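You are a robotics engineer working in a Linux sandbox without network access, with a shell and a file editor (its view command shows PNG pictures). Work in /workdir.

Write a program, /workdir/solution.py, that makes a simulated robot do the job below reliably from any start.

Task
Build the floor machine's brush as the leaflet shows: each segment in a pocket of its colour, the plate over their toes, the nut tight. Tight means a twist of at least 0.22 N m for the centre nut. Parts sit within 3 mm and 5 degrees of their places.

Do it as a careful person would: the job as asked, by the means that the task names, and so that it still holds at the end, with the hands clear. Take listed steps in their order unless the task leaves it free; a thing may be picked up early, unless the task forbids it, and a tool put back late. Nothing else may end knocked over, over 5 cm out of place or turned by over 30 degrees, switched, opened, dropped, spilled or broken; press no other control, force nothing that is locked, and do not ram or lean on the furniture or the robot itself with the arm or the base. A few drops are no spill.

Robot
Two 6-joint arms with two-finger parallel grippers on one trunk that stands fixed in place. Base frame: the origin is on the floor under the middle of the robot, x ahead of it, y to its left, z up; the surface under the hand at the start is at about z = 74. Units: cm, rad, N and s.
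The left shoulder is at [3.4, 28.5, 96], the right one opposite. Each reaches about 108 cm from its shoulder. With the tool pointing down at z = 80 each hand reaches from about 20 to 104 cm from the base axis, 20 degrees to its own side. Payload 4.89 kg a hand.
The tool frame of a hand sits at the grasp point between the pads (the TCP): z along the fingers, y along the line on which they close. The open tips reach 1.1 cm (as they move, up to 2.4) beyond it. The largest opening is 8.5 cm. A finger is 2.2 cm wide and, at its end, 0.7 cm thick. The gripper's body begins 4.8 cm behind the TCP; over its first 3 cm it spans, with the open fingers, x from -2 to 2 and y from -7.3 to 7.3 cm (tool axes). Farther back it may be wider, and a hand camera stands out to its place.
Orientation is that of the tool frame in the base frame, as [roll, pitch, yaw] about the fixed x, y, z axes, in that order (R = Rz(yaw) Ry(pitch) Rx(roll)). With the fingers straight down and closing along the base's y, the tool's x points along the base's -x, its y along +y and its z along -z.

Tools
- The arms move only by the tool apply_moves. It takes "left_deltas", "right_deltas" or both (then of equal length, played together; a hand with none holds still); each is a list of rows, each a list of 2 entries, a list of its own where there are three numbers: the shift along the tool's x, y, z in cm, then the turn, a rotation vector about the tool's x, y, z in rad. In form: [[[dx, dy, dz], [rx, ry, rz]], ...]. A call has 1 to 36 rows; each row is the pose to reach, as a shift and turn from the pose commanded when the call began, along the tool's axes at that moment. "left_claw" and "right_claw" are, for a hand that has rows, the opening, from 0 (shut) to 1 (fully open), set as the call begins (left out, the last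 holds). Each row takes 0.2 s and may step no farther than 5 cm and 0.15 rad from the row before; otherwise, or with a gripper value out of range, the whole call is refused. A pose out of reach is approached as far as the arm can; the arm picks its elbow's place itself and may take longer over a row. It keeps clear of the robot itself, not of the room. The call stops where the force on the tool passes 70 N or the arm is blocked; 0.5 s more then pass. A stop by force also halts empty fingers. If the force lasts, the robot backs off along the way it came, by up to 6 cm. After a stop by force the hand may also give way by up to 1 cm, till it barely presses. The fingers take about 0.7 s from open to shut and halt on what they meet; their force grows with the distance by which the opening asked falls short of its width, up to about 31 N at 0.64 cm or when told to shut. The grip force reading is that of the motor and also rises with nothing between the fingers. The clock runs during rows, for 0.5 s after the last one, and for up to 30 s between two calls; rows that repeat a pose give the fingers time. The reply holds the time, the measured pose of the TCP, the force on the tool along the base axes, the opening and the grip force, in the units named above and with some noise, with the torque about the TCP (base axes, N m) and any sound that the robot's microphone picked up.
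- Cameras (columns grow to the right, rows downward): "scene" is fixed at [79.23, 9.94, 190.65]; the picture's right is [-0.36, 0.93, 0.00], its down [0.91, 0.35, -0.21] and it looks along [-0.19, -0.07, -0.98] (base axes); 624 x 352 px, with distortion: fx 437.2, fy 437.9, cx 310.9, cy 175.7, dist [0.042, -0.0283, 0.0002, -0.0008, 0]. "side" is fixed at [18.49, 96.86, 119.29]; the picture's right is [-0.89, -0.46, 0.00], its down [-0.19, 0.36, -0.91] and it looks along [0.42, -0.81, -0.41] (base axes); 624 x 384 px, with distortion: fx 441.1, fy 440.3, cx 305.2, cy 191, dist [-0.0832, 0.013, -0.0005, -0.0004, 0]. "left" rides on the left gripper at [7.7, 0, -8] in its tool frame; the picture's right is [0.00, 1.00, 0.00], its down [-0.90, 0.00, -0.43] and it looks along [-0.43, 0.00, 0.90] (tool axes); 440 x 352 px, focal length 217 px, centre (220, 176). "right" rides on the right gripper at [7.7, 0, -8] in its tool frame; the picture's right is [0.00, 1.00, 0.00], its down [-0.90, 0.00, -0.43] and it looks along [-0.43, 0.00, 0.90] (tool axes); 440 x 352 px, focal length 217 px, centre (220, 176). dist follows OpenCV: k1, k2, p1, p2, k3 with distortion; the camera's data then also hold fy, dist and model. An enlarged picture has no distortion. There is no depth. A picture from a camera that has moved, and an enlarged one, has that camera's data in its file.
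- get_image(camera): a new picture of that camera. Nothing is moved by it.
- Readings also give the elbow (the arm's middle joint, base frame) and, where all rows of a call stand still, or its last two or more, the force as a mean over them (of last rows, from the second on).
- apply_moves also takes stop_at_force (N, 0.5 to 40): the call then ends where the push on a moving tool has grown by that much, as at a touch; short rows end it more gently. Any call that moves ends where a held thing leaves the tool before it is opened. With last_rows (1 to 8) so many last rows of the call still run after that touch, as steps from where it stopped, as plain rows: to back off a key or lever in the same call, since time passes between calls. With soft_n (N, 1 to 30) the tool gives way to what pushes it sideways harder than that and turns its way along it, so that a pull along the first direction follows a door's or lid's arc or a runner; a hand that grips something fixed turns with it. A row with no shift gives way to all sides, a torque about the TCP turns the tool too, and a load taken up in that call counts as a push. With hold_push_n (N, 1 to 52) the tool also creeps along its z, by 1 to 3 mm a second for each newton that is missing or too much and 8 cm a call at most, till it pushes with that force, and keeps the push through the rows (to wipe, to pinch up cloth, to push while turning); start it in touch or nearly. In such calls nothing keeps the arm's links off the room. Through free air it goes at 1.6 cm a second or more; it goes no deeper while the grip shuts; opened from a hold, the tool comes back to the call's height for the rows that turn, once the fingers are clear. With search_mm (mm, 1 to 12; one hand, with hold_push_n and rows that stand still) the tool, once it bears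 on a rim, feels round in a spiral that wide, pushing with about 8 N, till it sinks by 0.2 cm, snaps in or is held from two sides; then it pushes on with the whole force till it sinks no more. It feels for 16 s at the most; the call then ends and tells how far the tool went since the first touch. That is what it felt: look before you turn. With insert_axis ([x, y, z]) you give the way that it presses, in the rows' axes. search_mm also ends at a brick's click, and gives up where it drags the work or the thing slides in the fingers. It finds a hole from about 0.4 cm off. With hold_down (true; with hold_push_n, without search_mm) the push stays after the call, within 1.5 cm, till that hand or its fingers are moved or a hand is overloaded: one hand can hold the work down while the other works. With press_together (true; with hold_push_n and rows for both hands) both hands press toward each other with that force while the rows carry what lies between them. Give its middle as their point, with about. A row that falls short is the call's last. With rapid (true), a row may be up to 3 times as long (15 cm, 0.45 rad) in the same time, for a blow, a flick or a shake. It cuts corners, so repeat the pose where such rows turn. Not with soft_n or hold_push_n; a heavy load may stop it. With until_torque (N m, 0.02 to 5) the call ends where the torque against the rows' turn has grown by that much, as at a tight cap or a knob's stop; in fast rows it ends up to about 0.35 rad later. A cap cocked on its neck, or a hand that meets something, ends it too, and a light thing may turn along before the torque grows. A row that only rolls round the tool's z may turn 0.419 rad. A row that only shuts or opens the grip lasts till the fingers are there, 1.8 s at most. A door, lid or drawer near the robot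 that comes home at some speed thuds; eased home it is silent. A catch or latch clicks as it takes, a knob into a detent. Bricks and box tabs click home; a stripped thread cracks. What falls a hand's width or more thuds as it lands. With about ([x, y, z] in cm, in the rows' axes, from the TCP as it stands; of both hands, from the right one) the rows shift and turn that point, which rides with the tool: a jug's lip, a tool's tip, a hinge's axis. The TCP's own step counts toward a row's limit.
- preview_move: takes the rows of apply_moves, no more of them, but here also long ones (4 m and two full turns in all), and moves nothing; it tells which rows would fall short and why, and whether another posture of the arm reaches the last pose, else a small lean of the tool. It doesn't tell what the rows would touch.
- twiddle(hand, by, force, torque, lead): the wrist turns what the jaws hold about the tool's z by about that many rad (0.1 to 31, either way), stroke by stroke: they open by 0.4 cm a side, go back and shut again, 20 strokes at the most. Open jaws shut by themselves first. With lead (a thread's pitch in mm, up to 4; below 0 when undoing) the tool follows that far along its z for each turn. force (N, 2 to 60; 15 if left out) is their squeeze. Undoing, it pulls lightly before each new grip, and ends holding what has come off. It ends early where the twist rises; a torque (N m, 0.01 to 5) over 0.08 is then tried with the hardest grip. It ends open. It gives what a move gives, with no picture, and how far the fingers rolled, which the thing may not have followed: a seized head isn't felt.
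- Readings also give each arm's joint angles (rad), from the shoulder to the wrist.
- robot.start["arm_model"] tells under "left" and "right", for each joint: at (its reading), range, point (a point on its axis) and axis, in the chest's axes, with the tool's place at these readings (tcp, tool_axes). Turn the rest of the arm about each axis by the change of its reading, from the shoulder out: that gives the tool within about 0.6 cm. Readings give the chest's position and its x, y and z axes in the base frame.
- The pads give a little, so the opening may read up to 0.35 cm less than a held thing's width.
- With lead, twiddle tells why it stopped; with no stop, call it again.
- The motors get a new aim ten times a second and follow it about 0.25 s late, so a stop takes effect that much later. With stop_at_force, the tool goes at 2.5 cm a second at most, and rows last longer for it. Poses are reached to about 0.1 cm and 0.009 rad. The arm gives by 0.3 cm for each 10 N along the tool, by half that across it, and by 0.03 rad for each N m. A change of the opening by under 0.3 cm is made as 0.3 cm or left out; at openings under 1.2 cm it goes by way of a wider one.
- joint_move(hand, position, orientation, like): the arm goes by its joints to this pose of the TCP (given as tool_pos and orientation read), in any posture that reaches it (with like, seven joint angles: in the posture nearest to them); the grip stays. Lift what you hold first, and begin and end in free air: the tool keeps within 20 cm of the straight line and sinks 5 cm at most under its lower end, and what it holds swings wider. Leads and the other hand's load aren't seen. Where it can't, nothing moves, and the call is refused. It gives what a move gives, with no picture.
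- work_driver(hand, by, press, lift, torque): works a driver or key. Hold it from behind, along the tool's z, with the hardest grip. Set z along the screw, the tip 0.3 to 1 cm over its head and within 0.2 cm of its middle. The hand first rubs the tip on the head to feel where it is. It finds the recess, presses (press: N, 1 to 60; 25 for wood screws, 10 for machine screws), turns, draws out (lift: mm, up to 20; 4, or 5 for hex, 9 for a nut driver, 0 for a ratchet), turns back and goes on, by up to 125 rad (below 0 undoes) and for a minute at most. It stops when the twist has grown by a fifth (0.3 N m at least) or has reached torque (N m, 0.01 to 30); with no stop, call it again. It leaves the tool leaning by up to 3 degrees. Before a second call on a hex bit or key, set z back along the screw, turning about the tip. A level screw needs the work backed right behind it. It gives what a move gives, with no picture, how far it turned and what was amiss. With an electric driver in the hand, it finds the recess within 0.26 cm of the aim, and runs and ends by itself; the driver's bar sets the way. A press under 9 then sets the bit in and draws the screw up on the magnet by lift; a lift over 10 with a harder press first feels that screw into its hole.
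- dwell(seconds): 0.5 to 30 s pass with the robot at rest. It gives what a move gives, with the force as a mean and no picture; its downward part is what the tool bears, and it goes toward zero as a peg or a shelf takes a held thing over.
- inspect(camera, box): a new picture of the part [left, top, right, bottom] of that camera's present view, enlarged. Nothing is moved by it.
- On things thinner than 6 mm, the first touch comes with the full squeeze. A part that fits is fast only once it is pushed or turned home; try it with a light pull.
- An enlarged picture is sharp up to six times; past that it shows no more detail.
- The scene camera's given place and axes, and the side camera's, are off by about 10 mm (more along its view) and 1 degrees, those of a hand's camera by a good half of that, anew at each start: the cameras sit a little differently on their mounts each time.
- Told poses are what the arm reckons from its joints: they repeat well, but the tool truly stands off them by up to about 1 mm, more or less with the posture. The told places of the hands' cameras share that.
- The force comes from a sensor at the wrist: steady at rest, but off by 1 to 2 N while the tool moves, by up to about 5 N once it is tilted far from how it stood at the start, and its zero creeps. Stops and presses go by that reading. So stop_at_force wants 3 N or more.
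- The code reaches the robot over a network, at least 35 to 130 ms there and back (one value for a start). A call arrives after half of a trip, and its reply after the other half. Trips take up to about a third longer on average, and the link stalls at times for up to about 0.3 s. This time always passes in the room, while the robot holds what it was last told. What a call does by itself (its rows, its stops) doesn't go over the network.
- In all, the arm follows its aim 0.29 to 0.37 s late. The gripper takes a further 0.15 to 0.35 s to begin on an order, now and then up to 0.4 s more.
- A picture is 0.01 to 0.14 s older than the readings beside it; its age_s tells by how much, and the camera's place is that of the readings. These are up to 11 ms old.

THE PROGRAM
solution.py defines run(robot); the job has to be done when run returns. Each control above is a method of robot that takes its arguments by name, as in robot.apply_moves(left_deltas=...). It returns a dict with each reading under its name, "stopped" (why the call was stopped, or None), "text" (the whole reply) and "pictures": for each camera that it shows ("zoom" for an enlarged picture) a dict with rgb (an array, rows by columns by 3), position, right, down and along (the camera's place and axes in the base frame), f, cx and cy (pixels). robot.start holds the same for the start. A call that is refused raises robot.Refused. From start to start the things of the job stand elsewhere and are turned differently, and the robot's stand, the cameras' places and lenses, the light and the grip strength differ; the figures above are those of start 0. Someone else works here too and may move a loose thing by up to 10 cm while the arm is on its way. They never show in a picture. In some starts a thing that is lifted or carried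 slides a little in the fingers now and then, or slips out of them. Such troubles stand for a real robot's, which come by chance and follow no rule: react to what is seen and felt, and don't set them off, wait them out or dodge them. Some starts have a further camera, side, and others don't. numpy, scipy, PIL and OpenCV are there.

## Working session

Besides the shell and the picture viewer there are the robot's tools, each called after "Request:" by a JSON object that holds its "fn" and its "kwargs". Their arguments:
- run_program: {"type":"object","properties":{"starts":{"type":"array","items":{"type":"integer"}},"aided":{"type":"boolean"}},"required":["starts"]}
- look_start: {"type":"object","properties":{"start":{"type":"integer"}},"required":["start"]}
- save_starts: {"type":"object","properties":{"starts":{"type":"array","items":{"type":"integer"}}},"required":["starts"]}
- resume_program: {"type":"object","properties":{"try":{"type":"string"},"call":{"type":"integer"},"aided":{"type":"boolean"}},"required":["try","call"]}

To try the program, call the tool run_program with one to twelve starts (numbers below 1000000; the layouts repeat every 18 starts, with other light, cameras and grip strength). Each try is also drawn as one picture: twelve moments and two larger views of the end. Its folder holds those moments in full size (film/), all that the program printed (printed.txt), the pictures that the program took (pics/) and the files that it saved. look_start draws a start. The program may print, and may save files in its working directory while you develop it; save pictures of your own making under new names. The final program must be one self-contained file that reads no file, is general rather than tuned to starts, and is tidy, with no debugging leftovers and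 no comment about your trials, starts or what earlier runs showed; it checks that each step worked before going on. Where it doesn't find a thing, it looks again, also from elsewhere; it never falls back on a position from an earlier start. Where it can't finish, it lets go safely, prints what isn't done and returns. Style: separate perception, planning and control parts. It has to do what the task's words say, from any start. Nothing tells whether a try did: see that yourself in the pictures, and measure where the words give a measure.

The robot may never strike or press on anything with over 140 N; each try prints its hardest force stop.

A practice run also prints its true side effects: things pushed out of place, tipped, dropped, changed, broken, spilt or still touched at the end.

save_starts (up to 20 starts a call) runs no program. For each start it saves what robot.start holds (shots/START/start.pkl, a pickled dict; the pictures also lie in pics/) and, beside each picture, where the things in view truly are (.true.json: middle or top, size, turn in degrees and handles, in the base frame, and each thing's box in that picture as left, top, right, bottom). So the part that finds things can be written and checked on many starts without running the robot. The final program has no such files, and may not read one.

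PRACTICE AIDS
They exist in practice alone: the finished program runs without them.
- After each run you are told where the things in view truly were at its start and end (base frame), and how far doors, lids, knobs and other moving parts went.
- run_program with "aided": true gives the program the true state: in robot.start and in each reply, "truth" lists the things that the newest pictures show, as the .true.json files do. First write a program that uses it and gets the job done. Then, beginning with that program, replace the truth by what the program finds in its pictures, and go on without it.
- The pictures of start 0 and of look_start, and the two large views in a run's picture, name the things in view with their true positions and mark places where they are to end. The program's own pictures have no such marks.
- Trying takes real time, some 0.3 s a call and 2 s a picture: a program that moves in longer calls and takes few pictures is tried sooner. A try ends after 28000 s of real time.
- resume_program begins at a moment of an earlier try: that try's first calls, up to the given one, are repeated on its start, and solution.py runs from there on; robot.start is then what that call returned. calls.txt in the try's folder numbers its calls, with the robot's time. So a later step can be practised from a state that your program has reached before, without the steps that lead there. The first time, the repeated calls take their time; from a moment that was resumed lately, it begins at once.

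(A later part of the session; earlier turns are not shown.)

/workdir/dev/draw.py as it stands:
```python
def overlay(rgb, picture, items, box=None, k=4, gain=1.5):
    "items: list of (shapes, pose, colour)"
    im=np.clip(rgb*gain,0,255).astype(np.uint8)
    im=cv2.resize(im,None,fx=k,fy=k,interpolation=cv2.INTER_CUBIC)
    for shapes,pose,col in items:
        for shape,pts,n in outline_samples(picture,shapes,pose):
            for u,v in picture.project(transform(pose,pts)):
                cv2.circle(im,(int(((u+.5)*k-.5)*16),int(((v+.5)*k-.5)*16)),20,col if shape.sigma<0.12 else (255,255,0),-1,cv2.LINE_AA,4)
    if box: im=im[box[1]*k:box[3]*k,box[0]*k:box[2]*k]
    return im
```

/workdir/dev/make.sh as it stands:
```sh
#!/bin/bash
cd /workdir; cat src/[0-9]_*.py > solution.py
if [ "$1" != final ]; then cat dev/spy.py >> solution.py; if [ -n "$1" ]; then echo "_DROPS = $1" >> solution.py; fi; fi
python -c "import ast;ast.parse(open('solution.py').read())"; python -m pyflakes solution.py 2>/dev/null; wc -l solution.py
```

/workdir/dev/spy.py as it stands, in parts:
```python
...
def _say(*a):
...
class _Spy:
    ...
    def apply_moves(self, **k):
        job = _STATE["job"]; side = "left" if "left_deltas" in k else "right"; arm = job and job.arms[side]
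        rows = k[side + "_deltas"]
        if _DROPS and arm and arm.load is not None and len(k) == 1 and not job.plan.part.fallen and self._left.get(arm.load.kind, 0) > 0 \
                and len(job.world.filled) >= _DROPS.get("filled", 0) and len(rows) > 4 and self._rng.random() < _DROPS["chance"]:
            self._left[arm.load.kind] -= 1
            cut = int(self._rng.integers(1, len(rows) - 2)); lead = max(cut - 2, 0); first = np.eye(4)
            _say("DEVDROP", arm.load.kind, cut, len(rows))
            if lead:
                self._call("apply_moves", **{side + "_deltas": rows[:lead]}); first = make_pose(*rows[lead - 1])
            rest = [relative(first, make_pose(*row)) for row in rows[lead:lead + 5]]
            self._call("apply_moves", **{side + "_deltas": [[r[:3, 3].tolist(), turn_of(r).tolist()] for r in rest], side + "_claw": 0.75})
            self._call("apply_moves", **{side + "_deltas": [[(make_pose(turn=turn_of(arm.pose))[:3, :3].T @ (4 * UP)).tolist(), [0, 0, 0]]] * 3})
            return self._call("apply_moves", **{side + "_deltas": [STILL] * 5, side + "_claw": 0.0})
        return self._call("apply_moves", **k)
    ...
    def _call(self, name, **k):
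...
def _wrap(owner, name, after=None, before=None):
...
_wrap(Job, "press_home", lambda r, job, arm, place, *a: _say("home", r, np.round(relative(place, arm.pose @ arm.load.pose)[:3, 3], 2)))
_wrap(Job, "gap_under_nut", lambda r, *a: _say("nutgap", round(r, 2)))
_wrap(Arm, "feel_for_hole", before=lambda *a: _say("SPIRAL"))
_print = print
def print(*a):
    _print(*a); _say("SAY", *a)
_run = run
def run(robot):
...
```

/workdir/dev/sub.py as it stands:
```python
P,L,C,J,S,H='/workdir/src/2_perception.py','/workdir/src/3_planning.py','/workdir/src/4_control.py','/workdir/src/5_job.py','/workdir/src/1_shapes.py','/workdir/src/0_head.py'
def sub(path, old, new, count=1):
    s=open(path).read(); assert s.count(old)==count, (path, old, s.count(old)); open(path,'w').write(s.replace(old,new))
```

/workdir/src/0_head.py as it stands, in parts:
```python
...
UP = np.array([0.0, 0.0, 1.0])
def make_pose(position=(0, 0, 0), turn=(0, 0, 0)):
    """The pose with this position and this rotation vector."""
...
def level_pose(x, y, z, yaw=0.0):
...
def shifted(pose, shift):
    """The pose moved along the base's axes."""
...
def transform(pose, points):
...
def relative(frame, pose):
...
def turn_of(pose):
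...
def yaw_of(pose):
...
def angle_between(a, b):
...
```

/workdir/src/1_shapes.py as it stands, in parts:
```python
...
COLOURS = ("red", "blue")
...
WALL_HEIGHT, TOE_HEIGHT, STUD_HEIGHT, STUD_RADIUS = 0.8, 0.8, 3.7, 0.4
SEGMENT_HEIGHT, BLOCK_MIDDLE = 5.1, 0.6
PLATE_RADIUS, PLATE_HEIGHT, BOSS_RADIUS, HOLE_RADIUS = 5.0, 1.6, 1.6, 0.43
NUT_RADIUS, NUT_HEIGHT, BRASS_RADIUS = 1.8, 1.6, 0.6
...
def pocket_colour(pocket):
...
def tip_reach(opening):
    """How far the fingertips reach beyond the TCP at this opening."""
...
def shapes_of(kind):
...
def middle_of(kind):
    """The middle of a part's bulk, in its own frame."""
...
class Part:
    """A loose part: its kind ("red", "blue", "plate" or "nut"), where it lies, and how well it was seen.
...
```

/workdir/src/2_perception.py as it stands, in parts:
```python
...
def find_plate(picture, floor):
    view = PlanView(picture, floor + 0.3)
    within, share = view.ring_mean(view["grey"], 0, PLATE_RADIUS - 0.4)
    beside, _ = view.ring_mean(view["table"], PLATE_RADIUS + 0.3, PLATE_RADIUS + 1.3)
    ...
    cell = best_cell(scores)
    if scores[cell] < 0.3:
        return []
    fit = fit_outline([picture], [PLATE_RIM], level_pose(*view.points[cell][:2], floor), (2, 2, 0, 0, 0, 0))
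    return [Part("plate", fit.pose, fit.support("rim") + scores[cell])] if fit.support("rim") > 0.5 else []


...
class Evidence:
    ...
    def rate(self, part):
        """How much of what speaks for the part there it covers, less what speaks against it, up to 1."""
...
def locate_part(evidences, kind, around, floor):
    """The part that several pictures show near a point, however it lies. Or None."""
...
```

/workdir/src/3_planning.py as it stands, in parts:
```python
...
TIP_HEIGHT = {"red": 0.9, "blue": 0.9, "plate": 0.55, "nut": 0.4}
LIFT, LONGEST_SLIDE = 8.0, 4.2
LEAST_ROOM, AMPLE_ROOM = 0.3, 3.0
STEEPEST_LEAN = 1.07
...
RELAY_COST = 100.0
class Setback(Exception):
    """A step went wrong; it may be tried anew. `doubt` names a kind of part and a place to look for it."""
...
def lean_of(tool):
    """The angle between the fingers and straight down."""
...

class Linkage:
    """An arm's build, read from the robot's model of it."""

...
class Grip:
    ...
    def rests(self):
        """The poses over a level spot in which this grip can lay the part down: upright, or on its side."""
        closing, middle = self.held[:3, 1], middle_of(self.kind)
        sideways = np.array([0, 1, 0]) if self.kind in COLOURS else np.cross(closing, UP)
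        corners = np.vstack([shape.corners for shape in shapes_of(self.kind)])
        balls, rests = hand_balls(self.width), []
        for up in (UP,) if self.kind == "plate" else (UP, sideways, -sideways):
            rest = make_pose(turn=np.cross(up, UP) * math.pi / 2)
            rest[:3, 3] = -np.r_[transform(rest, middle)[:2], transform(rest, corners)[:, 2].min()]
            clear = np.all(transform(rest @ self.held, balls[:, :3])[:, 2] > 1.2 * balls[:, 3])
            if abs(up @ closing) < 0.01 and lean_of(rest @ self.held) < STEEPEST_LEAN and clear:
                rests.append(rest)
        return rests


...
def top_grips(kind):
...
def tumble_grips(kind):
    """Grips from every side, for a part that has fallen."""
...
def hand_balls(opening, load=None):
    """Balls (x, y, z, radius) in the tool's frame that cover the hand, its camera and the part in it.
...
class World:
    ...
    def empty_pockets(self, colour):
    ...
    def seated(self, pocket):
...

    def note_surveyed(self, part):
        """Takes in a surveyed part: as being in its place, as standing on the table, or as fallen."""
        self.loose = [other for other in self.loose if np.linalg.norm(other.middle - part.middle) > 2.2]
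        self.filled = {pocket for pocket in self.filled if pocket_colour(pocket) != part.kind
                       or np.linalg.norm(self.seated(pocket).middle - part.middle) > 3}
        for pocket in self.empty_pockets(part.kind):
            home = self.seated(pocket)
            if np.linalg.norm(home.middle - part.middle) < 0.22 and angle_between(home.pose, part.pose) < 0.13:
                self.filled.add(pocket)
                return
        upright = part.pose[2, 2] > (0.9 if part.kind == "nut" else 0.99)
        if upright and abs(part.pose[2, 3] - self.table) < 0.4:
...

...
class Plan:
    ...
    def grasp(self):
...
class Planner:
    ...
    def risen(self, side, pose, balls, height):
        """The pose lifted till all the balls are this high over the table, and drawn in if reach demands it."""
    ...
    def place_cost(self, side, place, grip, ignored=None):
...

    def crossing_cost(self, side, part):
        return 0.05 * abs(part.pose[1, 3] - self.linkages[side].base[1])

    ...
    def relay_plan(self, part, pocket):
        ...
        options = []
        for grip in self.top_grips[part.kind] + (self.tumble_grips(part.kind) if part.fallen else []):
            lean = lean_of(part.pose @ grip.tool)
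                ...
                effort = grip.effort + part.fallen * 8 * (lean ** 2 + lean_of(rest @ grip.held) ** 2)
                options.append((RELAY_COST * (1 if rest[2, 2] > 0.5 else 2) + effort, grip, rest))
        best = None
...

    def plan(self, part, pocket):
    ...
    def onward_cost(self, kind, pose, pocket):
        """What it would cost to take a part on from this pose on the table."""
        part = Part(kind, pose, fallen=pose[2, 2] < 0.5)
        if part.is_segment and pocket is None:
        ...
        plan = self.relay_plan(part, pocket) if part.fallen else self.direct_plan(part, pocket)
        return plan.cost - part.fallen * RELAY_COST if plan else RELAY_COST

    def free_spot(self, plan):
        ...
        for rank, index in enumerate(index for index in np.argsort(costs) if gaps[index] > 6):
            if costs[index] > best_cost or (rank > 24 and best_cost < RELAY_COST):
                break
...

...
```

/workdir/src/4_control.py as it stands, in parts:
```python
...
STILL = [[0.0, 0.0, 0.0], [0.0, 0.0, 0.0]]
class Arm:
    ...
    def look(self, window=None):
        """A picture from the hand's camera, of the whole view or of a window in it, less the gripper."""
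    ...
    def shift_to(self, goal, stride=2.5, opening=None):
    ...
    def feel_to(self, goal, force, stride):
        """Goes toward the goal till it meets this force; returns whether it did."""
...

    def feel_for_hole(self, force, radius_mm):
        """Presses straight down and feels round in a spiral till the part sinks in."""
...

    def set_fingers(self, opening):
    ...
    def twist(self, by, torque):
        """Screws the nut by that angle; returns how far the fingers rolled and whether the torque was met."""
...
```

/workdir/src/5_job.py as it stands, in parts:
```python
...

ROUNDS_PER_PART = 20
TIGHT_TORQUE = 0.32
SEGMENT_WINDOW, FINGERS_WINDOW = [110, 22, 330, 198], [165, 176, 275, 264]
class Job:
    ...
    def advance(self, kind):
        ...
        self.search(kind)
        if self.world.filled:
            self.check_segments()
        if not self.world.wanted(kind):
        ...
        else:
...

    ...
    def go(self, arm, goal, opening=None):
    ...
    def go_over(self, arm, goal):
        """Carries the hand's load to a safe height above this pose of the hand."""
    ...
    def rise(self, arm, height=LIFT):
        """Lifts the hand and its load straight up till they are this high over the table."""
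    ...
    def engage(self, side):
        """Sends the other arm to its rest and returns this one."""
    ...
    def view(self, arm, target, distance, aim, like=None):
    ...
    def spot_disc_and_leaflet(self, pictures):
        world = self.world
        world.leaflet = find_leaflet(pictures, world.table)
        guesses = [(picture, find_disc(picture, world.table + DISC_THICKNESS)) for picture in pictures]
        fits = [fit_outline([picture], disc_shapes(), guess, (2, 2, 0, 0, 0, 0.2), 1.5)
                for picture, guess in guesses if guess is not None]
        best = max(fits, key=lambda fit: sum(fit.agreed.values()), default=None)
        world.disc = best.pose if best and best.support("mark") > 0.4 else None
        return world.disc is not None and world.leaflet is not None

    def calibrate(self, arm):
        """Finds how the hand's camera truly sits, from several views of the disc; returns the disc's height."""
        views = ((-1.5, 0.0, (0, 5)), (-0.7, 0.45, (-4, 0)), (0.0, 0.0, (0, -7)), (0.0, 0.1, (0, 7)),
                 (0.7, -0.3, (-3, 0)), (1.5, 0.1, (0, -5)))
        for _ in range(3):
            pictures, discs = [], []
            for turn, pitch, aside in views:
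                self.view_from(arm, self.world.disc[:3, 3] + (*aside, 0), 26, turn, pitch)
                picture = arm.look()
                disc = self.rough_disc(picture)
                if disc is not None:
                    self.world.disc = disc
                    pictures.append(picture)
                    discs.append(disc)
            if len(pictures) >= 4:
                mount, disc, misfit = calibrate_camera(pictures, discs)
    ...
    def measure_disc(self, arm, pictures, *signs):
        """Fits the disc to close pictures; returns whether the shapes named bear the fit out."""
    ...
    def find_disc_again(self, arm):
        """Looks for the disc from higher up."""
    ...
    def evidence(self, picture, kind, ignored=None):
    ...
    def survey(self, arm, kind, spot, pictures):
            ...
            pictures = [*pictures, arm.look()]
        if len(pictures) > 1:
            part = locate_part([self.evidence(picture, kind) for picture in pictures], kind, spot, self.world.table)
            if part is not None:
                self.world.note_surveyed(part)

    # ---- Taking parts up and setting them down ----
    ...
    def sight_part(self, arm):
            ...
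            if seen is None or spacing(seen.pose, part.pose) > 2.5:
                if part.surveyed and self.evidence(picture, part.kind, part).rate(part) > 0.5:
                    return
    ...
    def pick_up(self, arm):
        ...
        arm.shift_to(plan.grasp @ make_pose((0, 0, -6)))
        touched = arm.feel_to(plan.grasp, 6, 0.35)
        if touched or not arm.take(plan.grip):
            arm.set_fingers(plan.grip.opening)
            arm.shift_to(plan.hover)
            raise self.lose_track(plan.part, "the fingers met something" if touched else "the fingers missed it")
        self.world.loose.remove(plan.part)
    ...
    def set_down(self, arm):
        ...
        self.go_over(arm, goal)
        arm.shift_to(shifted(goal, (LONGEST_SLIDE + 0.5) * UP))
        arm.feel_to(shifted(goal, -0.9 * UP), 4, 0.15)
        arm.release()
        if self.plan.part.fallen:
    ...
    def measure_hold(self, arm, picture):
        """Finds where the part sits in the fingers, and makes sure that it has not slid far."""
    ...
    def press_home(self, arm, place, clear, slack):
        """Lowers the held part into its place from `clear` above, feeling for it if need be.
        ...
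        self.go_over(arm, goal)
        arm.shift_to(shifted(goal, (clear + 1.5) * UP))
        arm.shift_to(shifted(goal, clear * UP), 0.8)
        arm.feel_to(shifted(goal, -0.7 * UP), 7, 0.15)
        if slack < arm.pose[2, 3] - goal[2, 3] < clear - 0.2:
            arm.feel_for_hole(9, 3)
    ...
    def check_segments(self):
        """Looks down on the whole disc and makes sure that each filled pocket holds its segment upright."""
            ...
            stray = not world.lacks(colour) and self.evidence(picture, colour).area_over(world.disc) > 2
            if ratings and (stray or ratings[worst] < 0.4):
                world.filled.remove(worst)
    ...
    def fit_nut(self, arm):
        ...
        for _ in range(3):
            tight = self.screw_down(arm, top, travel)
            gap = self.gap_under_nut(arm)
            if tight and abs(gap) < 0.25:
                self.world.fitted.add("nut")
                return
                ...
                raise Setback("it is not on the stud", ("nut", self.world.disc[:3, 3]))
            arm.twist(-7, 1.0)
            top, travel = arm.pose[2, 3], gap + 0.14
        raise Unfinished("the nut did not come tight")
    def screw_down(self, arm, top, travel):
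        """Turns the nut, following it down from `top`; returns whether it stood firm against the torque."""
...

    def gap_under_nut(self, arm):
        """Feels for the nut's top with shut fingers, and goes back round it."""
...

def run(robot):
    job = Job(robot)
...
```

```bash
cd /workdir && python dev/calls.py 013_start12 42-48 | cut -c1-230;  python dev/calls.py 013_start15 439-445 458-463 | cut -c1-230; grep -v _claw runs/013_start12/trace.txt | grep -v "apply_moves\|seen\|checked\|disc " | tail -50 | cut -c1-150; python dev/calls.py 013_start12 655-660 | cut -c1-230
```

```text
42 apply l 18 {} t73.2 [62.18, 5.43, 88.76] [-3.14, 0.0, 1.07] w 2.99 F [0.0, 0.4, 0.2] M [-0.06, -0.01, 0.0] 40.7 
43 inspect
44 apply l 4 {} t74.8 [65.31, 11.03, 88.8] [-3.14, -0.01, 1.08] w 2.99 F [0.3, -0.7, 0.1] M [0.1, 0.03, 0.0] 40.9 
45 apply l 5 {} t76.4 [65.3, 10.99, 81.39] [-3.14, 0.0, 1.08] w 2.99 F [0.3, -0.6, -1.3] M [0.08, 0.03, 0.0] 40.7 
46 apply l 4 {} t77.8 [65.32, 10.85, 80.0] [3.13, -0.0, 1.08] w 2.6 F [-0.1, 0.0, -0.3] M [0.01, -0.02, 0.01] 39.5 stopped in row 4 (left hand): the force on the too
47 apply l 6 {} t79.6 [65.36, 10.91, 88.77] [3.13, 0.0, 1.08] w 2.6 F [0.5, 0.2, -1.8] M [-0.02, 0.05, -0.02] 40.0 
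48 apply l 18 {} t83.9 [74.11, 47.97, 88.72] [3.14, -0.0, 3.13] w 2.6 F [-0.2, 0.5, -1.1] M [-0.05, -0.05, -0.03] 39.6 

439 apply r 14 {'right_claw': 0.59} t973.5 [40.35, -7.07, 87.1] [-3.03, -0.04, -2.4] w 4.99 F [0.5, -1.4, 0.5] M [0.18, 0.07, -0.01] 0.1 
440 get_image
441 apply r 3 {} t975.0 [40.47, -7.3, 85.05] [-3.02, -0.03, -2.4] w 4.99 F [0.5, -1.0, 0.6] M [0.14, 0.07, -0.01] 0.0 
442 apply r 18 {'stop_at_force': 6} t979.4 [40.79, -7.89, 79.11] [-3.03, -0.02, -2.42] w 4.99 F [0.4, -0.9, -0.1] M [0.11, 0.04, -0.01] 0.2 
443 apply r 5 {'right_claw': 0.0} t980.9 [40.93, -7.86, 79.49] [-3.04, -0.02, -2.41] w 2.52 F [-0.5, -1.3, 0.4] M [0.29, 0.01, 0.0] 42.1 stopped in row 2 (right hand): the force on the to
444 apply r 5 {'right_claw': 0.59} t983.2 [40.94, -7.86, 79.49] [-3.04, -0.02, -2.41] w 4.97 F [-0.1, -1.0, -0.2] M [0.13, -0.02, 0.0] 0.1 
445 apply r 6 {} t985.2 [40.36, -7.02, 87.06] [-3.02, -0.04, -2.41] w 4.97 F [1.4, -1.6, -1.2] M [0.18, 0.18, -0.03] 0.1 

458 apply r 16 {'right_claw': 0.59} t1012.7 [41.38, -7.4, 86.97] [-3.1, -0.07, -2.42] w 4.97 F [0.9, -0.4, 0.3] M [0.03, 0.1, -0.01] 0.1 
459 get_image
460 apply r 3 {} t1014.1 [41.3, -7.54, 84.95] [-3.1, -0.07, -2.42] w 4.97 F [1.3, -1.3, -0.2] M [0.16, 0.17, -0.02] 0.1 
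461 apply r 18 {'stop_at_force': 6} t1018.5 [41.14, -8.0, 79.04] [-3.1, -0.07, -2.42] w 4.97 F [0.6, -0.6, 0.2] M [0.07, 0.08, -0.01] 0.0 
462 apply r 5 {'right_claw': 0.0} t1020.9 [41.17, -8.0, 79.13] [-3.1, -0.07, -2.42] w 2.99 F [1.8, -1.6, 2.4] M [0.01, 0.02, 0.03] 42.5 
463 apply r 6 {} t1022.3 [41.07, -7.97, 86.84] [-3.11, -0.07, -2.42] w 0.0 F [0.3, -0.3, -1.2] M [-0.01, 0.06, 0.0] 34.2 stopped in row 5 (right hand): the held thing left

[490 1004s] LOCATED ('red', '(53.51,6.85,78.49,y151,t5)', 0.8, ([53.5, 6.9, 77.9], 151.0, 0))
[492 1008s] PICK blue (58.58,10.74,78.19,y107,t9) left pocket None relay w 3.0 lean 2 7 up 107.2
[500 1026s] spot (59.17,26.42,73.96,106.6)
[505 1041s] SCAN blue [59. 27.] True
[508 1046s] SURVEY blue [59.  26.2 76. ]
[515 1061s] LOCATED ('blue', '(59.30,25.52,76.75,y108,t2)', 1.12, ([59.4, 25.5, 76.5], 108.0, 0))
[518 1069s] PICK blue (63.51,-5.55,78.04,y-74,t8) right pocket None relay w 3.0 lean 5 7 up 105.4
[525 1084s] spot (61.83,-20.42,73.96,-73.5)
[530 1099s] SCAN blue [ 62. -21.] True
[533 1104s] SURVEY blue [ 61.2 -19.5  76. ]
[540 1120s] LOCATED ('blue', '(61.26,-19.19,76.70,y-73,t4)', 1.09, ([61.2, -19.2, 76.5], -72.0, 0))
[542 1124s] SAY Setback with a red part: a red segment is not upright in its pocket
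[542 1124s] SCAN red [65. 11.] True
[544 1128s] SURVEY red [64.2  8.2 76. ]
[551 1144s] LOCATED ('red', '(65.49,11.37,78.38,y-119,t3)', 0.93, ([65.1, 10.3, 77.9], 61.0, 0))
[551 1144s] SURVEY red [67.5 14.5 76. ]
[558 1163s] LOCATED None
[562 1172s] PICK blue (53.06,0.68,77.82,y-167,t14) left pocket None relay w 7.4 lean 12 15 up 110.9
[564 1176s] SAY Setback with a red part: it is not where it was
[564 1176s] SCAN blue [52.  1.] True
[567 1182s] SURVEY blue [55.  1. 76.]
[574 1198s] LOCATED ('blue', '(52.65,0.71,78.45,y-164,t10)', 0.63, ([52.8, 0.4, 77.9], -163.0, 0))
[576 1202s] PICK red (53.51,6.85,78.49,y151,t5) left pocket 2 relay w 3.0 lean 5 0 up 103.5
[581 1214s] took False 2.53
[583 1218s] SAY Setback with a red part: the fingers missed it
[583 1218s] SCAN red [53.  7.] True
[586 1221s] SURVEY red [55.8  6.  76. ]
[593 1237s] LOCATED ('red', '(53.45,6.86,78.32,y151,t4)', 0.87, ([53.5, 6.8, 77.9], 151.0, 0))
[595 1240s] PICK red (65.49,11.37,78.38,y-119,t3) left pocket 2 relay w 3.0 lean 3 0 up 101.6
[602 1253s] spot (71.29,24.53,73.96,-118.6)
[607 1264s] SCAN red [71. 24.] True
[610 1268s] SURVEY red [70.2 23.  76. ]
[617 1283s] LOCATED ('red', '(69.89,22.45,76.90,y61,t5)', 1.06, ([70.1, 22.3, 76.5], 61.0, 0))
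[619 1288s] PICK blue (52.65,0.71,78.45,y-164,t10) left pocket None relay w 3.0 lean 13 7 up 108.2
[626 1302s] spot (47.58,21.16,73.96,-164.1)
[631 1314s] SCAN blue [47. 21.] True
[634 1317s] SURVEY blue [48.5 21.8 76. ]
[641 1333s] LOCATED ('blue', '(48.84,21.93,76.73,y-162,t4)', 1.12, ([48.9, 21.7, 76.5], -163.0, 0))
[643 1337s] PICK red (53.45,6.86,78.32,y151,t4) left pocket 2 relay w 3.0 lean 4 0 up 101.8
[650 1353s] spot (56.52,38.71,73.96,150.9)
[652 1357s] SAY Setback with a red part: the left arm did not get there (None)
[653 1359s] SAY Setback with a red part: the left arm did not get there (None)
[654 1360s] spot (56.52,38.71,73.96,150.9)
[656 1363s] SAY Setback with a red part: the left arm did not get there (None)
[657 1365s] SAY Setback with a red part: the left arm did not get there (None)
[658 1366s] spot (56.52,38.71,73.96,150.9)
[660 1369s] SAY Setback with a red part: the left arm did not get there (None)
[660 1369s] SAY Stopped: a red part would not go to its place
[661 1371s] SAY While clearing the left hand: the left arm did not get there (None)
[665 1380s] SAY Not done: 6 of the segments are not in their pockets; the nut is not tight
655 apply l 3 {} t1361.5 [56.07, 38.95, 88.72] [3.14, 0.0, 2.63] w 2.99 F [-0.5, 0.6, 1.3] M [-0.11, -0.1, 0.0] 38.9 
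656 apply l 5 {} t1363.2 [56.17, 39.01, 83.06] [3.14, 0.0, 2.63] w 2.99 F [-4.3, -0.1, 29.1] M [-0.03, 0.1, 0.02] 39.0 
657 apply l 5 {} t1364.8 [56.04, 39.06, 87.52] [-3.14, 0.0, 2.63] w 2.99 F [-0.5, -0.2, 1.6] M [0.03, -0.12, -0.01] 38.2 
658 apply l 3 {} t1366.0 [56.07, 39.07, 88.78] [-3.14, 0.0, 2.63] w 2.99 F [-0.5, 0.2, 0.2] M [-0.02, -0.12, 0.0] 38.5 
659 apply l 3 {} t1367.4 [56.08, 38.98, 88.75] [-3.14, 0.0, 2.63] w 2.99 F [-0.9, 0.5, 0.4] M [-0.07, -0.16, 0.02] 38.8 
660 apply l 5 {} t1369.0 [56.07, 38.94, 82.93] [3.13, -0.0, 2.63] w 2.99 F [-4.8, -1.4, 29.7] M [0.09, 0.07, 0.05] 39.1 
```

```bash
cd /workdir && grep -h -A1 "^\[.*PICK" runs/013*/trace.txt >/dev/null; for d in runs/013*; do echo == $d; grep -B6 "not where it was\|missed it\|met something" $d/trace.txt | grep -v "apply_moves\|checked\|disc " | grep "PICK\|SAY\|seen\|took\|LOCATED" | cut -c1-210; done | head -90
```

```text
== runs/013_start10
== runs/013_start12
[69 126s] PICK red (66.05,28.19,76.54,y17,t0) left pocket 6  w 3.0 lean 0 0 up 0.7
[71 130s] seen [('red', '(57.94,33.07,73.99,17.0)', 1.66, ([58.1, 32.9, 76.5], 17.0, 0))]
[71 130s] SAY Setback with a red part: it is not where it was
[196 370s] LOCATED ('blue', '(63.24,-5.20,78.36,y-75,t6)', 0.93, ([63.5, -5.3, 77.9], -74.0, 0))
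[199 377s] PICK blue (63.24,-5.20,78.36,y-75,t6) right pocket 3 relay w 3.0 lean 6 0 up 104.7
[204 389s] took False 2.53
[206 393s] SAY Setback with a blue part: the fingers missed it
[456 931s] LOCATED ('blue', '(63.51,-5.55,78.04,y-74,t8)', 0.61, ([63.4, -5.4, 77.9], -74.0, 0))
[456 931s] seen [('red', '(52.21,8.01,73.99,-27.2)', 1.47, ([53.5, 6.9, 77.9], 151.0, 0))]
[459 940s] PICK blue (52.98,0.70,78.09,y-166,t13) left pocket None relay w 7.4 lean 10 15 up 111.1
[461 944s] SAY Setback with a red part: it is not where it was
[471 966s] LOCATED ('blue', '(53.06,0.68,77.82,y-167,t14)', 0.62, ([52.8, 0.4, 77.9], -163.0, 0))
[471 966s] seen [('red', '(51.10,-16.40,73.99,-119.5)', 1.57, ([51.1, -16.3, 76.5], -120.0, 0)), ('red', '(53.41,7.25,73.99,151.2)', 1.36, ([53.5, 6.9, 77.9], 151.0, 0))]
[473 969s] PICK red (53.33,6.86,78.38,y151,t2) left pocket 4 relay w 3.0 lean 2 0 up 103.8
[478 981s] took False 2.53
[480 986s] SAY Setback with a red part: the fingers missed it
[558 1163s] LOCATED None
[558 1163s] seen [('blue', '(59.37,25.63,73.99,107.5)', 1.63, ([59.4, 25.5, 76.5], 108.0, 0))]
[562 1172s] PICK blue (53.06,0.68,77.82,y-167,t14) left pocket None relay w 7.4 lean 12 15 up 110.9
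[564 1176s] SAY Setback with a red part: it is not where it was
[574 1198s] LOCATED ('blue', '(52.65,0.71,78.45,y-164,t10)', 0.63, ([52.8, 0.4, 77.9], -163.0, 0))
[574 1198s] seen [('red', '(51.10,-16.37,73.99,-119.5)', 1.59, ([51.1, -16.3, 76.5], -120.0, 0)), ('red', '(66.45,11.74,73.99,-118.8)', 1.45, ([65.1, 10.3, 77.9], 61.0, 0))]
[576 1202s] PICK red (53.51,6.85,78.49,y151,t5) left pocket 2 relay w 3.0 lean 5 0 up 103.5
[581 1214s] took False 2.53
[583 1218s] SAY Setback with a red part: the fingers missed it
== runs/013_start13
== runs/013_start14
[34 54s] PICK red (68.33,47.56,76.54,y76,t0) left pocket 6  w 3.0 lean 0 0 up 0.3
[37 66s] seen [('red', '(62.94,53.60,73.99,76.9)', 1.56, ([63.0, 53.5, 76.5], 78.0, 0))]
[37 66s] SAY Setback with a red part: it is not where it was
== runs/013_start15
[363 810s] LOCATED ('blue', '(42.13,4.04,78.34,y132,t2)', 0.92, ([42.2, 4.2, 77.9], 132.0, 0))
[365 813s] PICK blue (42.13,4.04,78.34,y132,t2) left pocket 3 relay w 3.0 lean 2 0 up 102.6
[370 826s] took False 2.52
[372 831s] SAY Setback with a blue part: the fingers missed it
[435 962s] LOCATED ('blue', '(41.36,-7.72,78.45,y-138,t7)', 0.81, ([41.6, -7.8, 77.9], -138.0, 0))
[438 970s] PICK blue (41.36,-7.72,78.45,y-138,t7) right pocket 5 relay w 3.0 lean 7 0 up 105.0
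[443 981s] took False 2.52
[445 985s] SAY Setback with a blue part: the fingers missed it
== runs/013_start16
[306 658s] seen [('blue', '(65.85,-5.29,74.02,67.8)', 1.42, ([65.4, -4.7, 77.9], 67.0, 0))]
[313 678s] LOCATED ('blue', '(52.92,-8.81,78.24,y-23,t5)', 0.62, ([54.3, -9.3, 77.9], 157.0, 0))
[315 682s] PICK blue (58.70,-20.31,77.87,y-113,t8) right pocket None relay w 7.4 lean 8 0 up 107.5
[317 684s] SAY Setback with a red part: it is not where it was
== runs/013_start17
[327 688s] LOCATED ('blue', '(65.92,-37.76,76.68,y-131,t4)', 1.11, ([65.9, -37.8, 76.5], -131.0, 0))
[327 688s] seen [('red', '(59.52,-27.20,73.94,-177.4)', 1.56, ([59.4, -27.2, 76.5], -177.0, 0))]
[330 697s] PICK blue (51.58,2.91,78.35,y139,t2) left pocket None relay w 3.0 lean 2 0 up 102.0
[335 709s] took False 2.52
[337 714s] SAY Setback with a red part: the fingers missed it
== runs/013_start2
[304 617s] LOCATED ('blue', '(71.36,-5.50,78.33,y-134,t7)', 0.76, ([71.3, -5.9, 77.9], -133.0, 0))
[304 617s] seen [('red', '(62.62,-18.01,74.01,-175.6)', 1.56, ([62.5, -18.0, 76.5], -177.0, 0))]
[307 626s] PICK blue (70.85,6.32,78.54,y137,t1) left pocket None relay w 3.0 lean 1 0 up 101.8
[312 638s] took False 2.55
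[314 641s] SAY Setback with a red part: the fingers missed it
```

```bash
cd /workdir && cat > dev/t_lifts.py <<'EOF'
exec(open('/workdir/dev/load.py').read())
import os
for d in sorted(sum([glob.glob(f'/workdir/runs/{a}*') for a in sys.argv[1:]],[])):
    if not os.path.exists(d+'/log.pkl'): continue
    log=pickle.load(open(d+'/log.pkl','rb'))['log']; out=''; hold=None
    for n,(name,k,rep,pics) in enumerate(log,1):
        if name!='apply_moves': 
            if name=='twiddle' and hold: out+=hold[0]+' '; hold=None
            continue
        side='left' if 'left_deltas' in k else 'right'; w=rep[side+'_width']; claw=k.get(side+'_claw')
        if claw==0 and w>1: hold=['P' if 3.1<w<3.3 else 'N' if 3.3<=w<4 else 's' if w>2.9 and w<3.1 else 'b',w,rep['time']]; continue
        if hold and claw: out+=hold[0]+' '; hold=None
        if hold and w<hold[1]-0.2:
            out+=f"{hold[0]}<{'SLIP' if w<1 else 'slid'} {rep['time']-hold[2]:.0f}s> "; hold=None
    print(os.path.basename(d),out)
EOF
python dev/t_lifts.py 010 011 012 013
```

```text
010_start0 s s s s s s s s P N 
010_start1 s s s s s s s s P N 
010_start2 s s s s s s s s s s 
010_start4 s s s s s s s s P N N 
011_start10 s s s<SLIP 2s> 
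011_start11 s s s s s s s s s P N 
011_start3 s s s s s<SLIP 4s> 
011_start5 s s s s<SLIP 6s> 
011_start6 s s s s s s s s P N 
011_start7 s s s s s s s s P N 
011_start8 s s s s s s s s P N 
011_start9 s s s<SLIP 1s> s s s s s s P N 
012_start10 s s<slid 6s> s<SLIP 5s> b b s s s s s s<SLIP 1s> s<slid 2s> s s s s s s s<SLIP 2s> b b s s<SLIP 3s> b 
012_start3 s s s s s s s s P N 
012_start5 s<SLIP 4s> b s s s<slid 12s> s s s s s s P N 
012_start6 s s s s s s s s P N 
013_start10 s<SLIP 21s> s s s s s s s s s s<slid 6s> s P s<slid 2s> s s s s s s s s s s s s<slid 5s> s s 
013_start12 s<slid 12s> s s s s s s s b s<slid 7s> s s s s P s b s s b s s s 
013_start13 s s s s s s s b<slid 2s> s s s s s s<slid 2s> s<slid 2s> s s s s s s s s s s s s s 
013_start14 s s s s s s s s s<slid 2s> s s s s P b s s<slid 2s> s s s s s<slid 2s> s s s s s 
013_start15 s<slid 8s> s<slid 2s> s<slid 20s> s s s s s s s<SLIP 5s> b s s<slid 8s> s s<SLIP 2s> b s b s<slid 2s> s b s<SLIP 1s> s s<SLIP 5s> 
013_start16 s s s s s s s s P s<slid 2s> s s s s s s s s s s s s s 
013_start17 s s s s s s s s s s s s s b s s s s s s s s s s s s s s 
013_start2 s s s s s s s s s s P s s b s<slid 2s> s<slid 2s> s s s s s s s s s s s s 
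```

```bash
cd /workdir && python - <<'EOF'
exec(open('dev/sub.py').read())
# ---- planning
sub(L,'''        """The poses over a level spot in which this grip can lay the part down: upright, or on its side."""
        closing, middle = self.held[:3, 1], middle_of(self.kind)
        sideways = np.array([0, 1, 0]) if self.kind in COLOURS else np.cross(closing, UP)
        corners = np.vstack([shape.corners for shape in shapes_of(self.kind)])
        balls, rests = hand_balls(self.width), []
        for up in (UP,) if self.kind == "plate" else (UP, sideways, -sideways):
            rest = make_pose(turn=np.cross(up, UP) * math.pi / 2)
            rest[:3, 3] = -np.r_[transform(rest, middle)[:2], transform(rest, corners)[:, 2].min()]
            clear = np.all(transform(rest @ self.held, balls[:, :3])[:, 2] > 1.2 * balls[:, 3])
            if abs(up @ closing) < 0.01 and lean_of(rest @ self.held) < STEEPEST_LEAN and clear:
                rests.append(rest)
        return rests
''','''        """The poses over a level spot in which this grip can lay the part down; upright comes first."""
        axis = np.array([1, 0, 0]) if self.kind in COLOURS else self.held[:3, 1]
        corners = np.vstack([shape.corners for shape in shapes_of(self.kind)])
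        balls, rests = hand_balls(self.width), []
        for quarters in (0,) if self.kind == "plate" else (0, 1, -1, 2):
            rest = make_pose(turn=axis * quarters * math.pi / 2)
            rest[:3, 3] = -np.r_[transform(rest, middle_of(self.kind))[:2], transform(rest, corners)[:, 2].min()]
            tool = rest @ self.held
            clear = np.all(transform(tool, balls[:, :3])[:, 2] > 1.2 * balls[:, 3])
            if abs(tool[2, 1]) < 0.01 and lean_of(tool) < STEEPEST_LEAN and clear:
                rests.append(rest)
        return rests
''')
sub(L,'''class Linkage:''','''def quarters_off(pose):
    """By how many quarter turns a part in this pose is off upright."""
    return round(1 - pose[2, 2])


class Linkage:''')
sub(L,'''    else:
        return []
    grips = []''','''    else:
        return top_grips(kind)
    grips = []''')
sub(L,'''        for grip in self.top_grips[part.kind] + (self.tumble_grips(part.kind) if part.fallen else []):''',
'''        for grip in self.tumble_grips(part.kind) if part.fallen else self.top_grips[part.kind]:''')
sub(L,'''RELAY_COST * (1 if rest[2, 2] > 0.5 else 2) + effort''','''RELAY_COST * (1 + quarters_off(rest)) + effort''')
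sub(L,'''        part = Part(kind, pose, fallen=pose[2, 2] < 0.5)''','''        part = Part(kind, pose, fallen=quarters_off(pose) > 0)''')
sub(L,'''        return plan.cost - part.fallen * RELAY_COST if plan else RELAY_COST''','''        return plan.cost - quarters_off(pose) * RELAY_COST if plan else 2 * RELAY_COST''')
sub(L,'''            if costs[index] > best_cost or (rank > 24 and best_cost < RELAY_COST):''','''            if costs[index] > best_cost or rank > (24 if best_cost < RELAY_COST else 120):''')
sub(L,'''    def note_surveyed(self, part):
        """Takes in a surveyed part: as being in its place, as standing on the table, or as fallen."""
        self.loose = [other for other in self.loose if np.linalg.norm(other.middle - part.middle) > 2.2]
        self.filled = {pocket for pocket in self.filled if pocket_colour(pocket) != part.kind
                       or np.linalg.norm(self.seated(pocket).middle - part.middle) > 3}
        for pocket in self.empty_pockets(part.kind):
            home = self.seated(pocket)
            if np.linalg.norm(home.middle - part.middle) < 0.22 and angle_between(home.pose, part.pose) < 0.13:
                self.filled.add(pocket)
                return
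''','''    def forget_at(self, part):
        """Forgets what was thought to lie where this part has been found."""
        self.loose = [other for other in self.loose if np.linalg.norm(other.middle - part.middle) > 2.2]
        self.filled = {pocket for pocket in self.filled if pocket_colour(pocket) != part.kind
                       or np.linalg.norm(self.seated(pocket).middle - part.middle) > 3}

    def home_under(self, part):
        """The pocket, or "plate", if the part seems to lie in that place on the disc. Else None."""
        homes = {pocket: self.seated(pocket) for pocket in self.empty_pockets(part.kind)}
        if part.kind == "plate":
            homes = {"plate": Part("plate", shifted(self.disc, TOE_HEIGHT * UP))}
        for name, home in homes.items():
            alike = np.abs(np.diag(relative(home.pose, part.pose)))[0 if part.is_segment else 2] > 0.96
            if alike and part.pose[2, 2] > 0.95 and np.linalg.norm((part.middle - home.middle) * (1, 1, 0.6)) < 0.8:
                return name, home.pose
        return None

    def note_surveyed(self, part):
        """Takes in a surveyed part, as standing on the table or as fallen."""
''')
sub(L,'''    def crossing_cost(self, side, part):''','''    def touch_pose(self, kind, place):
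        """An arm, and its pose in which the fingers just bear on a part that is in this place."""
        opening, top = TOUCHES[kind]
        options = [(grip.effort + self.place_cost(side, place, grip), side, grip)
                   for side in self.linkages for grip in self.top_grips[kind] if grip.suits_assembly]
        cost, side, grip = min(options, key=lambda option: option[0])
        if cost == math.inf:
            raise Setback("it cannot be reached")
        pose = place @ grip.held @ make_pose((0, 0, tip_reach(grip.width) - tip_reach(opening)))
        return side, shifted(pose, (top - TIP_HEIGHT[kind]) * UP)

    def crossing_cost(self, side, part):''')
sub(L,'''LIFT, LONGEST_SLIDE''','''TOUCHES = {"red": (0, SEGMENT_HEIGHT), "blue": (0, SEGMENT_HEIGHT), "plate": (5.2, 0.3), "nut": (0, NUT_HEIGHT)}
LIFT, LONGEST_SLIDE''')
# ---- control
sub(C,'''    def feel_for_hole(''','''    def lower(self, goal, force, slow_from=1.5):
        """Goes down to the goal and a little past it, slowly at the end; returns whether it met this force."""
        return (self.feel_to(shifted(goal, slow_from * UP), max(force, 6), 0.4)
                or self.feel_to(shifted(goal, -0.8 * UP), force, 0.15))

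    def feel_for_hole(''')
# ---- job
sub(J,'ROUNDS_PER_PART = 20','ROUNDS_PER_PART = 24')
sub(J,'''        if self.world.filled:
            self.check_segments()''','''        if self.world.filled and not self.world.fitted:
            self.check_segments()''')
sub(J,'ratings[worst] < 0.4','ratings[worst] < -0.3')
sub(J,'''        if len(pictures) > 1:
            part = locate_part([self.evidence(picture, kind) for picture in pictures], kind, spot, self.world.table)
            if part is not None:
                self.world.note_surveyed(part)
''','''        world = self.world
        part = locate_part([self.evidence(picture, kind) for picture in pictures], kind, spot, world.table)
        if part is None or len(pictures) < 2:
            return
        world.forget_at(part)
        name, home = world.home_under(part) or (None, None)
        if home is not None and abs(self.feel_top(kind, home)) < 0.2:
            (world.filled if part.is_segment else world.fitted).add(name)
        else:
            world.note_surveyed(part)

    def feel_top(self, kind, place):
        """Feels for the top of a part that should be in this place; returns by how much it stands too high."""
        side, contact = self.planner.touch_pose(kind, place)
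        arm = self.engage(side)
        self.rise(arm)
        self.go(arm, self.planner.risen(side, contact, arm.balls, LIFT + 2), TOUCHES[kind][0])
        arm.set_fingers(TOUCHES[kind][0])
        arm.lower(contact, 4)
        excess = arm.pose[2, 3] - contact[2, 3]
        self.rise(arm, LIFT + 2)
        return excess
''')
sub(J,'''.rate(part) > 0.5:''','''.rate(part) > 0.25:''')
sub(J,'''        touched = arm.feel_to(plan.grasp, 6, 0.35)
''','''        touched = arm.feel_to(plan.grasp, 6, 0.35)
        if touched and plan.part.fallen and np.linalg.norm(arm.pose[:3, 3] - plan.grasp[:3, 3]) < 0.5:
            arm.shift_to(arm.pose @ make_pose((0, 0, -0.4)))
            touched = False
''')
sub(J,'''        arm.shift_to(shifted(goal, (LONGEST_SLIDE + 0.5) * UP))
        arm.feel_to(shifted(goal, -0.9 * UP), 4, 0.15)
''','''        arm.lower(goal, 4)
''')
sub(J,'''        arm.shift_to(shifted(goal, (clear + 1.5) * UP))
        arm.shift_to(shifted(goal, clear * UP), 0.8)
        arm.feel_to(shifted(goal, -0.7 * UP), 7, 0.15)
''','''        arm.lower(goal, 7, clear)
''')
sub(J,'''        for _ in range(3):
            self.view(arm, world.disc[:3, 3], 27, 0.03 if arm.load.kind == "plate" else 0.2)
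            self.measure_hold(arm, arm.look(FINGERS_WINDOW))
            if not self.measure_disc(arm, [arm.look()], "rim"):
                self.find_disc_again(arm)
                continue
            heading = yaw_of(arm.pose @ arm.load.pose)
            if self.press_home(arm, level_pose(*world.disc[:2, 3], world.disc[2, 3] + height, heading), clear, slack):
                return
            self.rise(arm)
''','''        for _ in range(3):
            self.measure_hold(arm, arm.look(FINGERS_WINDOW))
            place = self.planner.stud_place(arm.side, arm.pose, self.plan.grip, height)
            self.go_over(arm, place @ self.plan.grip.held)
            if not self.measure_disc(arm, [arm.look()], "rim"):
                self.find_disc_again(arm)
                continue
            if self.press_home(arm, level_pose(*world.disc[:2, 3], place[2, 3], yaw_of(place)), clear, slack):
                return
            self.rise(arm)
''')
sub(L,'''    def touch_pose(''','''    def stud_place(self, side, pose, grip, height):
        """The held part's pose on the stud, turned so that the hand has room and need not turn far from `pose`."""
        heading = yaw_of(pose @ np.linalg.inv(grip.held))
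        places = {turn: level_pose(*self.world.disc[:2, 3], self.world.disc[2, 3] + height, heading + turn)
                  for turn in np.arange(-7, 9) * math.pi / 8}
        return places[min(places, key=lambda turn: self.place_cost(side, places[turn], grip) + 0.3 * abs(turn))]

    def touch_pose(''')
sub(J,'''            tight = self.screw_down(arm, top, travel)
            gap = self.gap_under_nut(arm)
''','''            tight = self.screw_down(arm, top, travel)
            around, opening = arm.pose, arm.width
            gap = self.feel_top("nut", shifted(self.world.disc, (TOE_HEIGHT + PLATE_HEIGHT) * UP), [arm.side])
''')
sub(J,'''            arm.twist(-7, 1.0)
''','''            self.go(arm, self.planner.risen(arm.side, around, arm.balls, LIFT + 2), opening)
            arm.feel_to(around, 6, 0.35)
            arm.twist(-7, 1.0)
''')
s=open(J).read(); a=s.index('    def gap_under_nut'); b=s.index('def run(robot)'); open(J,'w').write(s[:a].rstrip()+'\n\n\n'+s[b:])
sub(J,'''    def feel_top(self, kind, place):''','''    def feel_top(self, kind, place, sides):''')
sub(J,'''self.planner.touch_pose(kind, place)''','''self.planner.touch_pose(kind, place, sides)''')
sub(J,'''self.feel_top(kind, home)''','''self.feel_top(kind, home, self.arms)''')
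sub(L,'''    def touch_pose(self, kind, place):
        """An arm, and''','''    def touch_pose(self, kind, place, sides):
        """One of these arms, and''')
sub(L,'''for side in self.linkages for grip in self.top_grips[kind] if grip.suits_assembly]''','''for side in sides for grip in self.top_grips[kind] if grip.suits_assembly]''')
sub('dev/spy.py','''_wrap(Job, "gap_under_nut", lambda r, *a: _say("nutgap", round(r, 2)))''','''_wrap(Job, "feel_top", lambda r, job, kind, *a: _say("FELT", kind, round(r, 2)))''')
sub('dev/spy.py','''    _print(*a); _say("SAY", *a)''','''    _say("SAY", *a)
    if not str(a[0]).startswith("Setback"): _print(*a)''')
EOF
sed -n '/def sight_part/,/def free_hands/p' src/5_job.py | head -5; dev/make.sh; python dev/t_rescue.py 3
```

```text
    def sight_part(self, arm):
        """Hovers over the part till it shows where expected, and fits the plan to it as seen there."""
        world = self.world
        for _ in range(4):
            part = self.plan.part
1947 solution.py
0 1 1 0 0 1 1 2 0 1 1 | l208/w7.4/12>15r15,l116/w7.4/45>45r23,  r117/w7.4/40>52r18,  r119/w3.7/33>60r13,   2s
1 1 1 1 0 1 1 1 1 1 0 | l118/w7.4/48>45r13,  r118/w7.4/40>52r13,  r207/w3.7/3>0r7,r117/w3.7/47>45r31,   2s
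2 1 1 108 0 0 0 1 108 0 0 | l131/w7.4/48>45r23,  r117/w7.4/48>45r13,  r118/w3.7/33>60r24,   0s
```

```bash
cd /workdir && python - <<'EOF'
exec(open('dev/sub.py').read())
sub('dev/spy.py','len(k) == 1 and not job.plan.part.fallen','set(k) <= {side + "_deltas", "stop_at_force"} and not job.plan.relay')
sub('dev/spy.py','''self._call("apply_moves", **{side + "_deltas": rows[:lead]}); first''','''self._call("apply_moves", **{**k, side + "_deltas": rows[:lead]}); first''')
sub('dev/spy.py','''for row in rows[lead:lead + 5]]''','''for row in rows[lead:lead + (5 if len(k) == 1 else 1)]]''')
sub('dev/spy.py','''"_deltas": [[(make_pose(turn=turn_of(arm.pose))[:3, :3].T @ (4 * UP)).tolist(), [0, 0, 0]]] * 3})''','''"_deltas": [STILL] * 2 + [[(make_pose(turn=turn_of(arm.pose))[:3, :3].T @ (4 * UP)).tolist(), [0, 0, 0]]] * 3})''')
EOF
dev/make.sh '{"count":{"plate":3,"nut":3},"chance":0.35,"seed":0,"filled":0}'
```

```text
1948 solution.py
```

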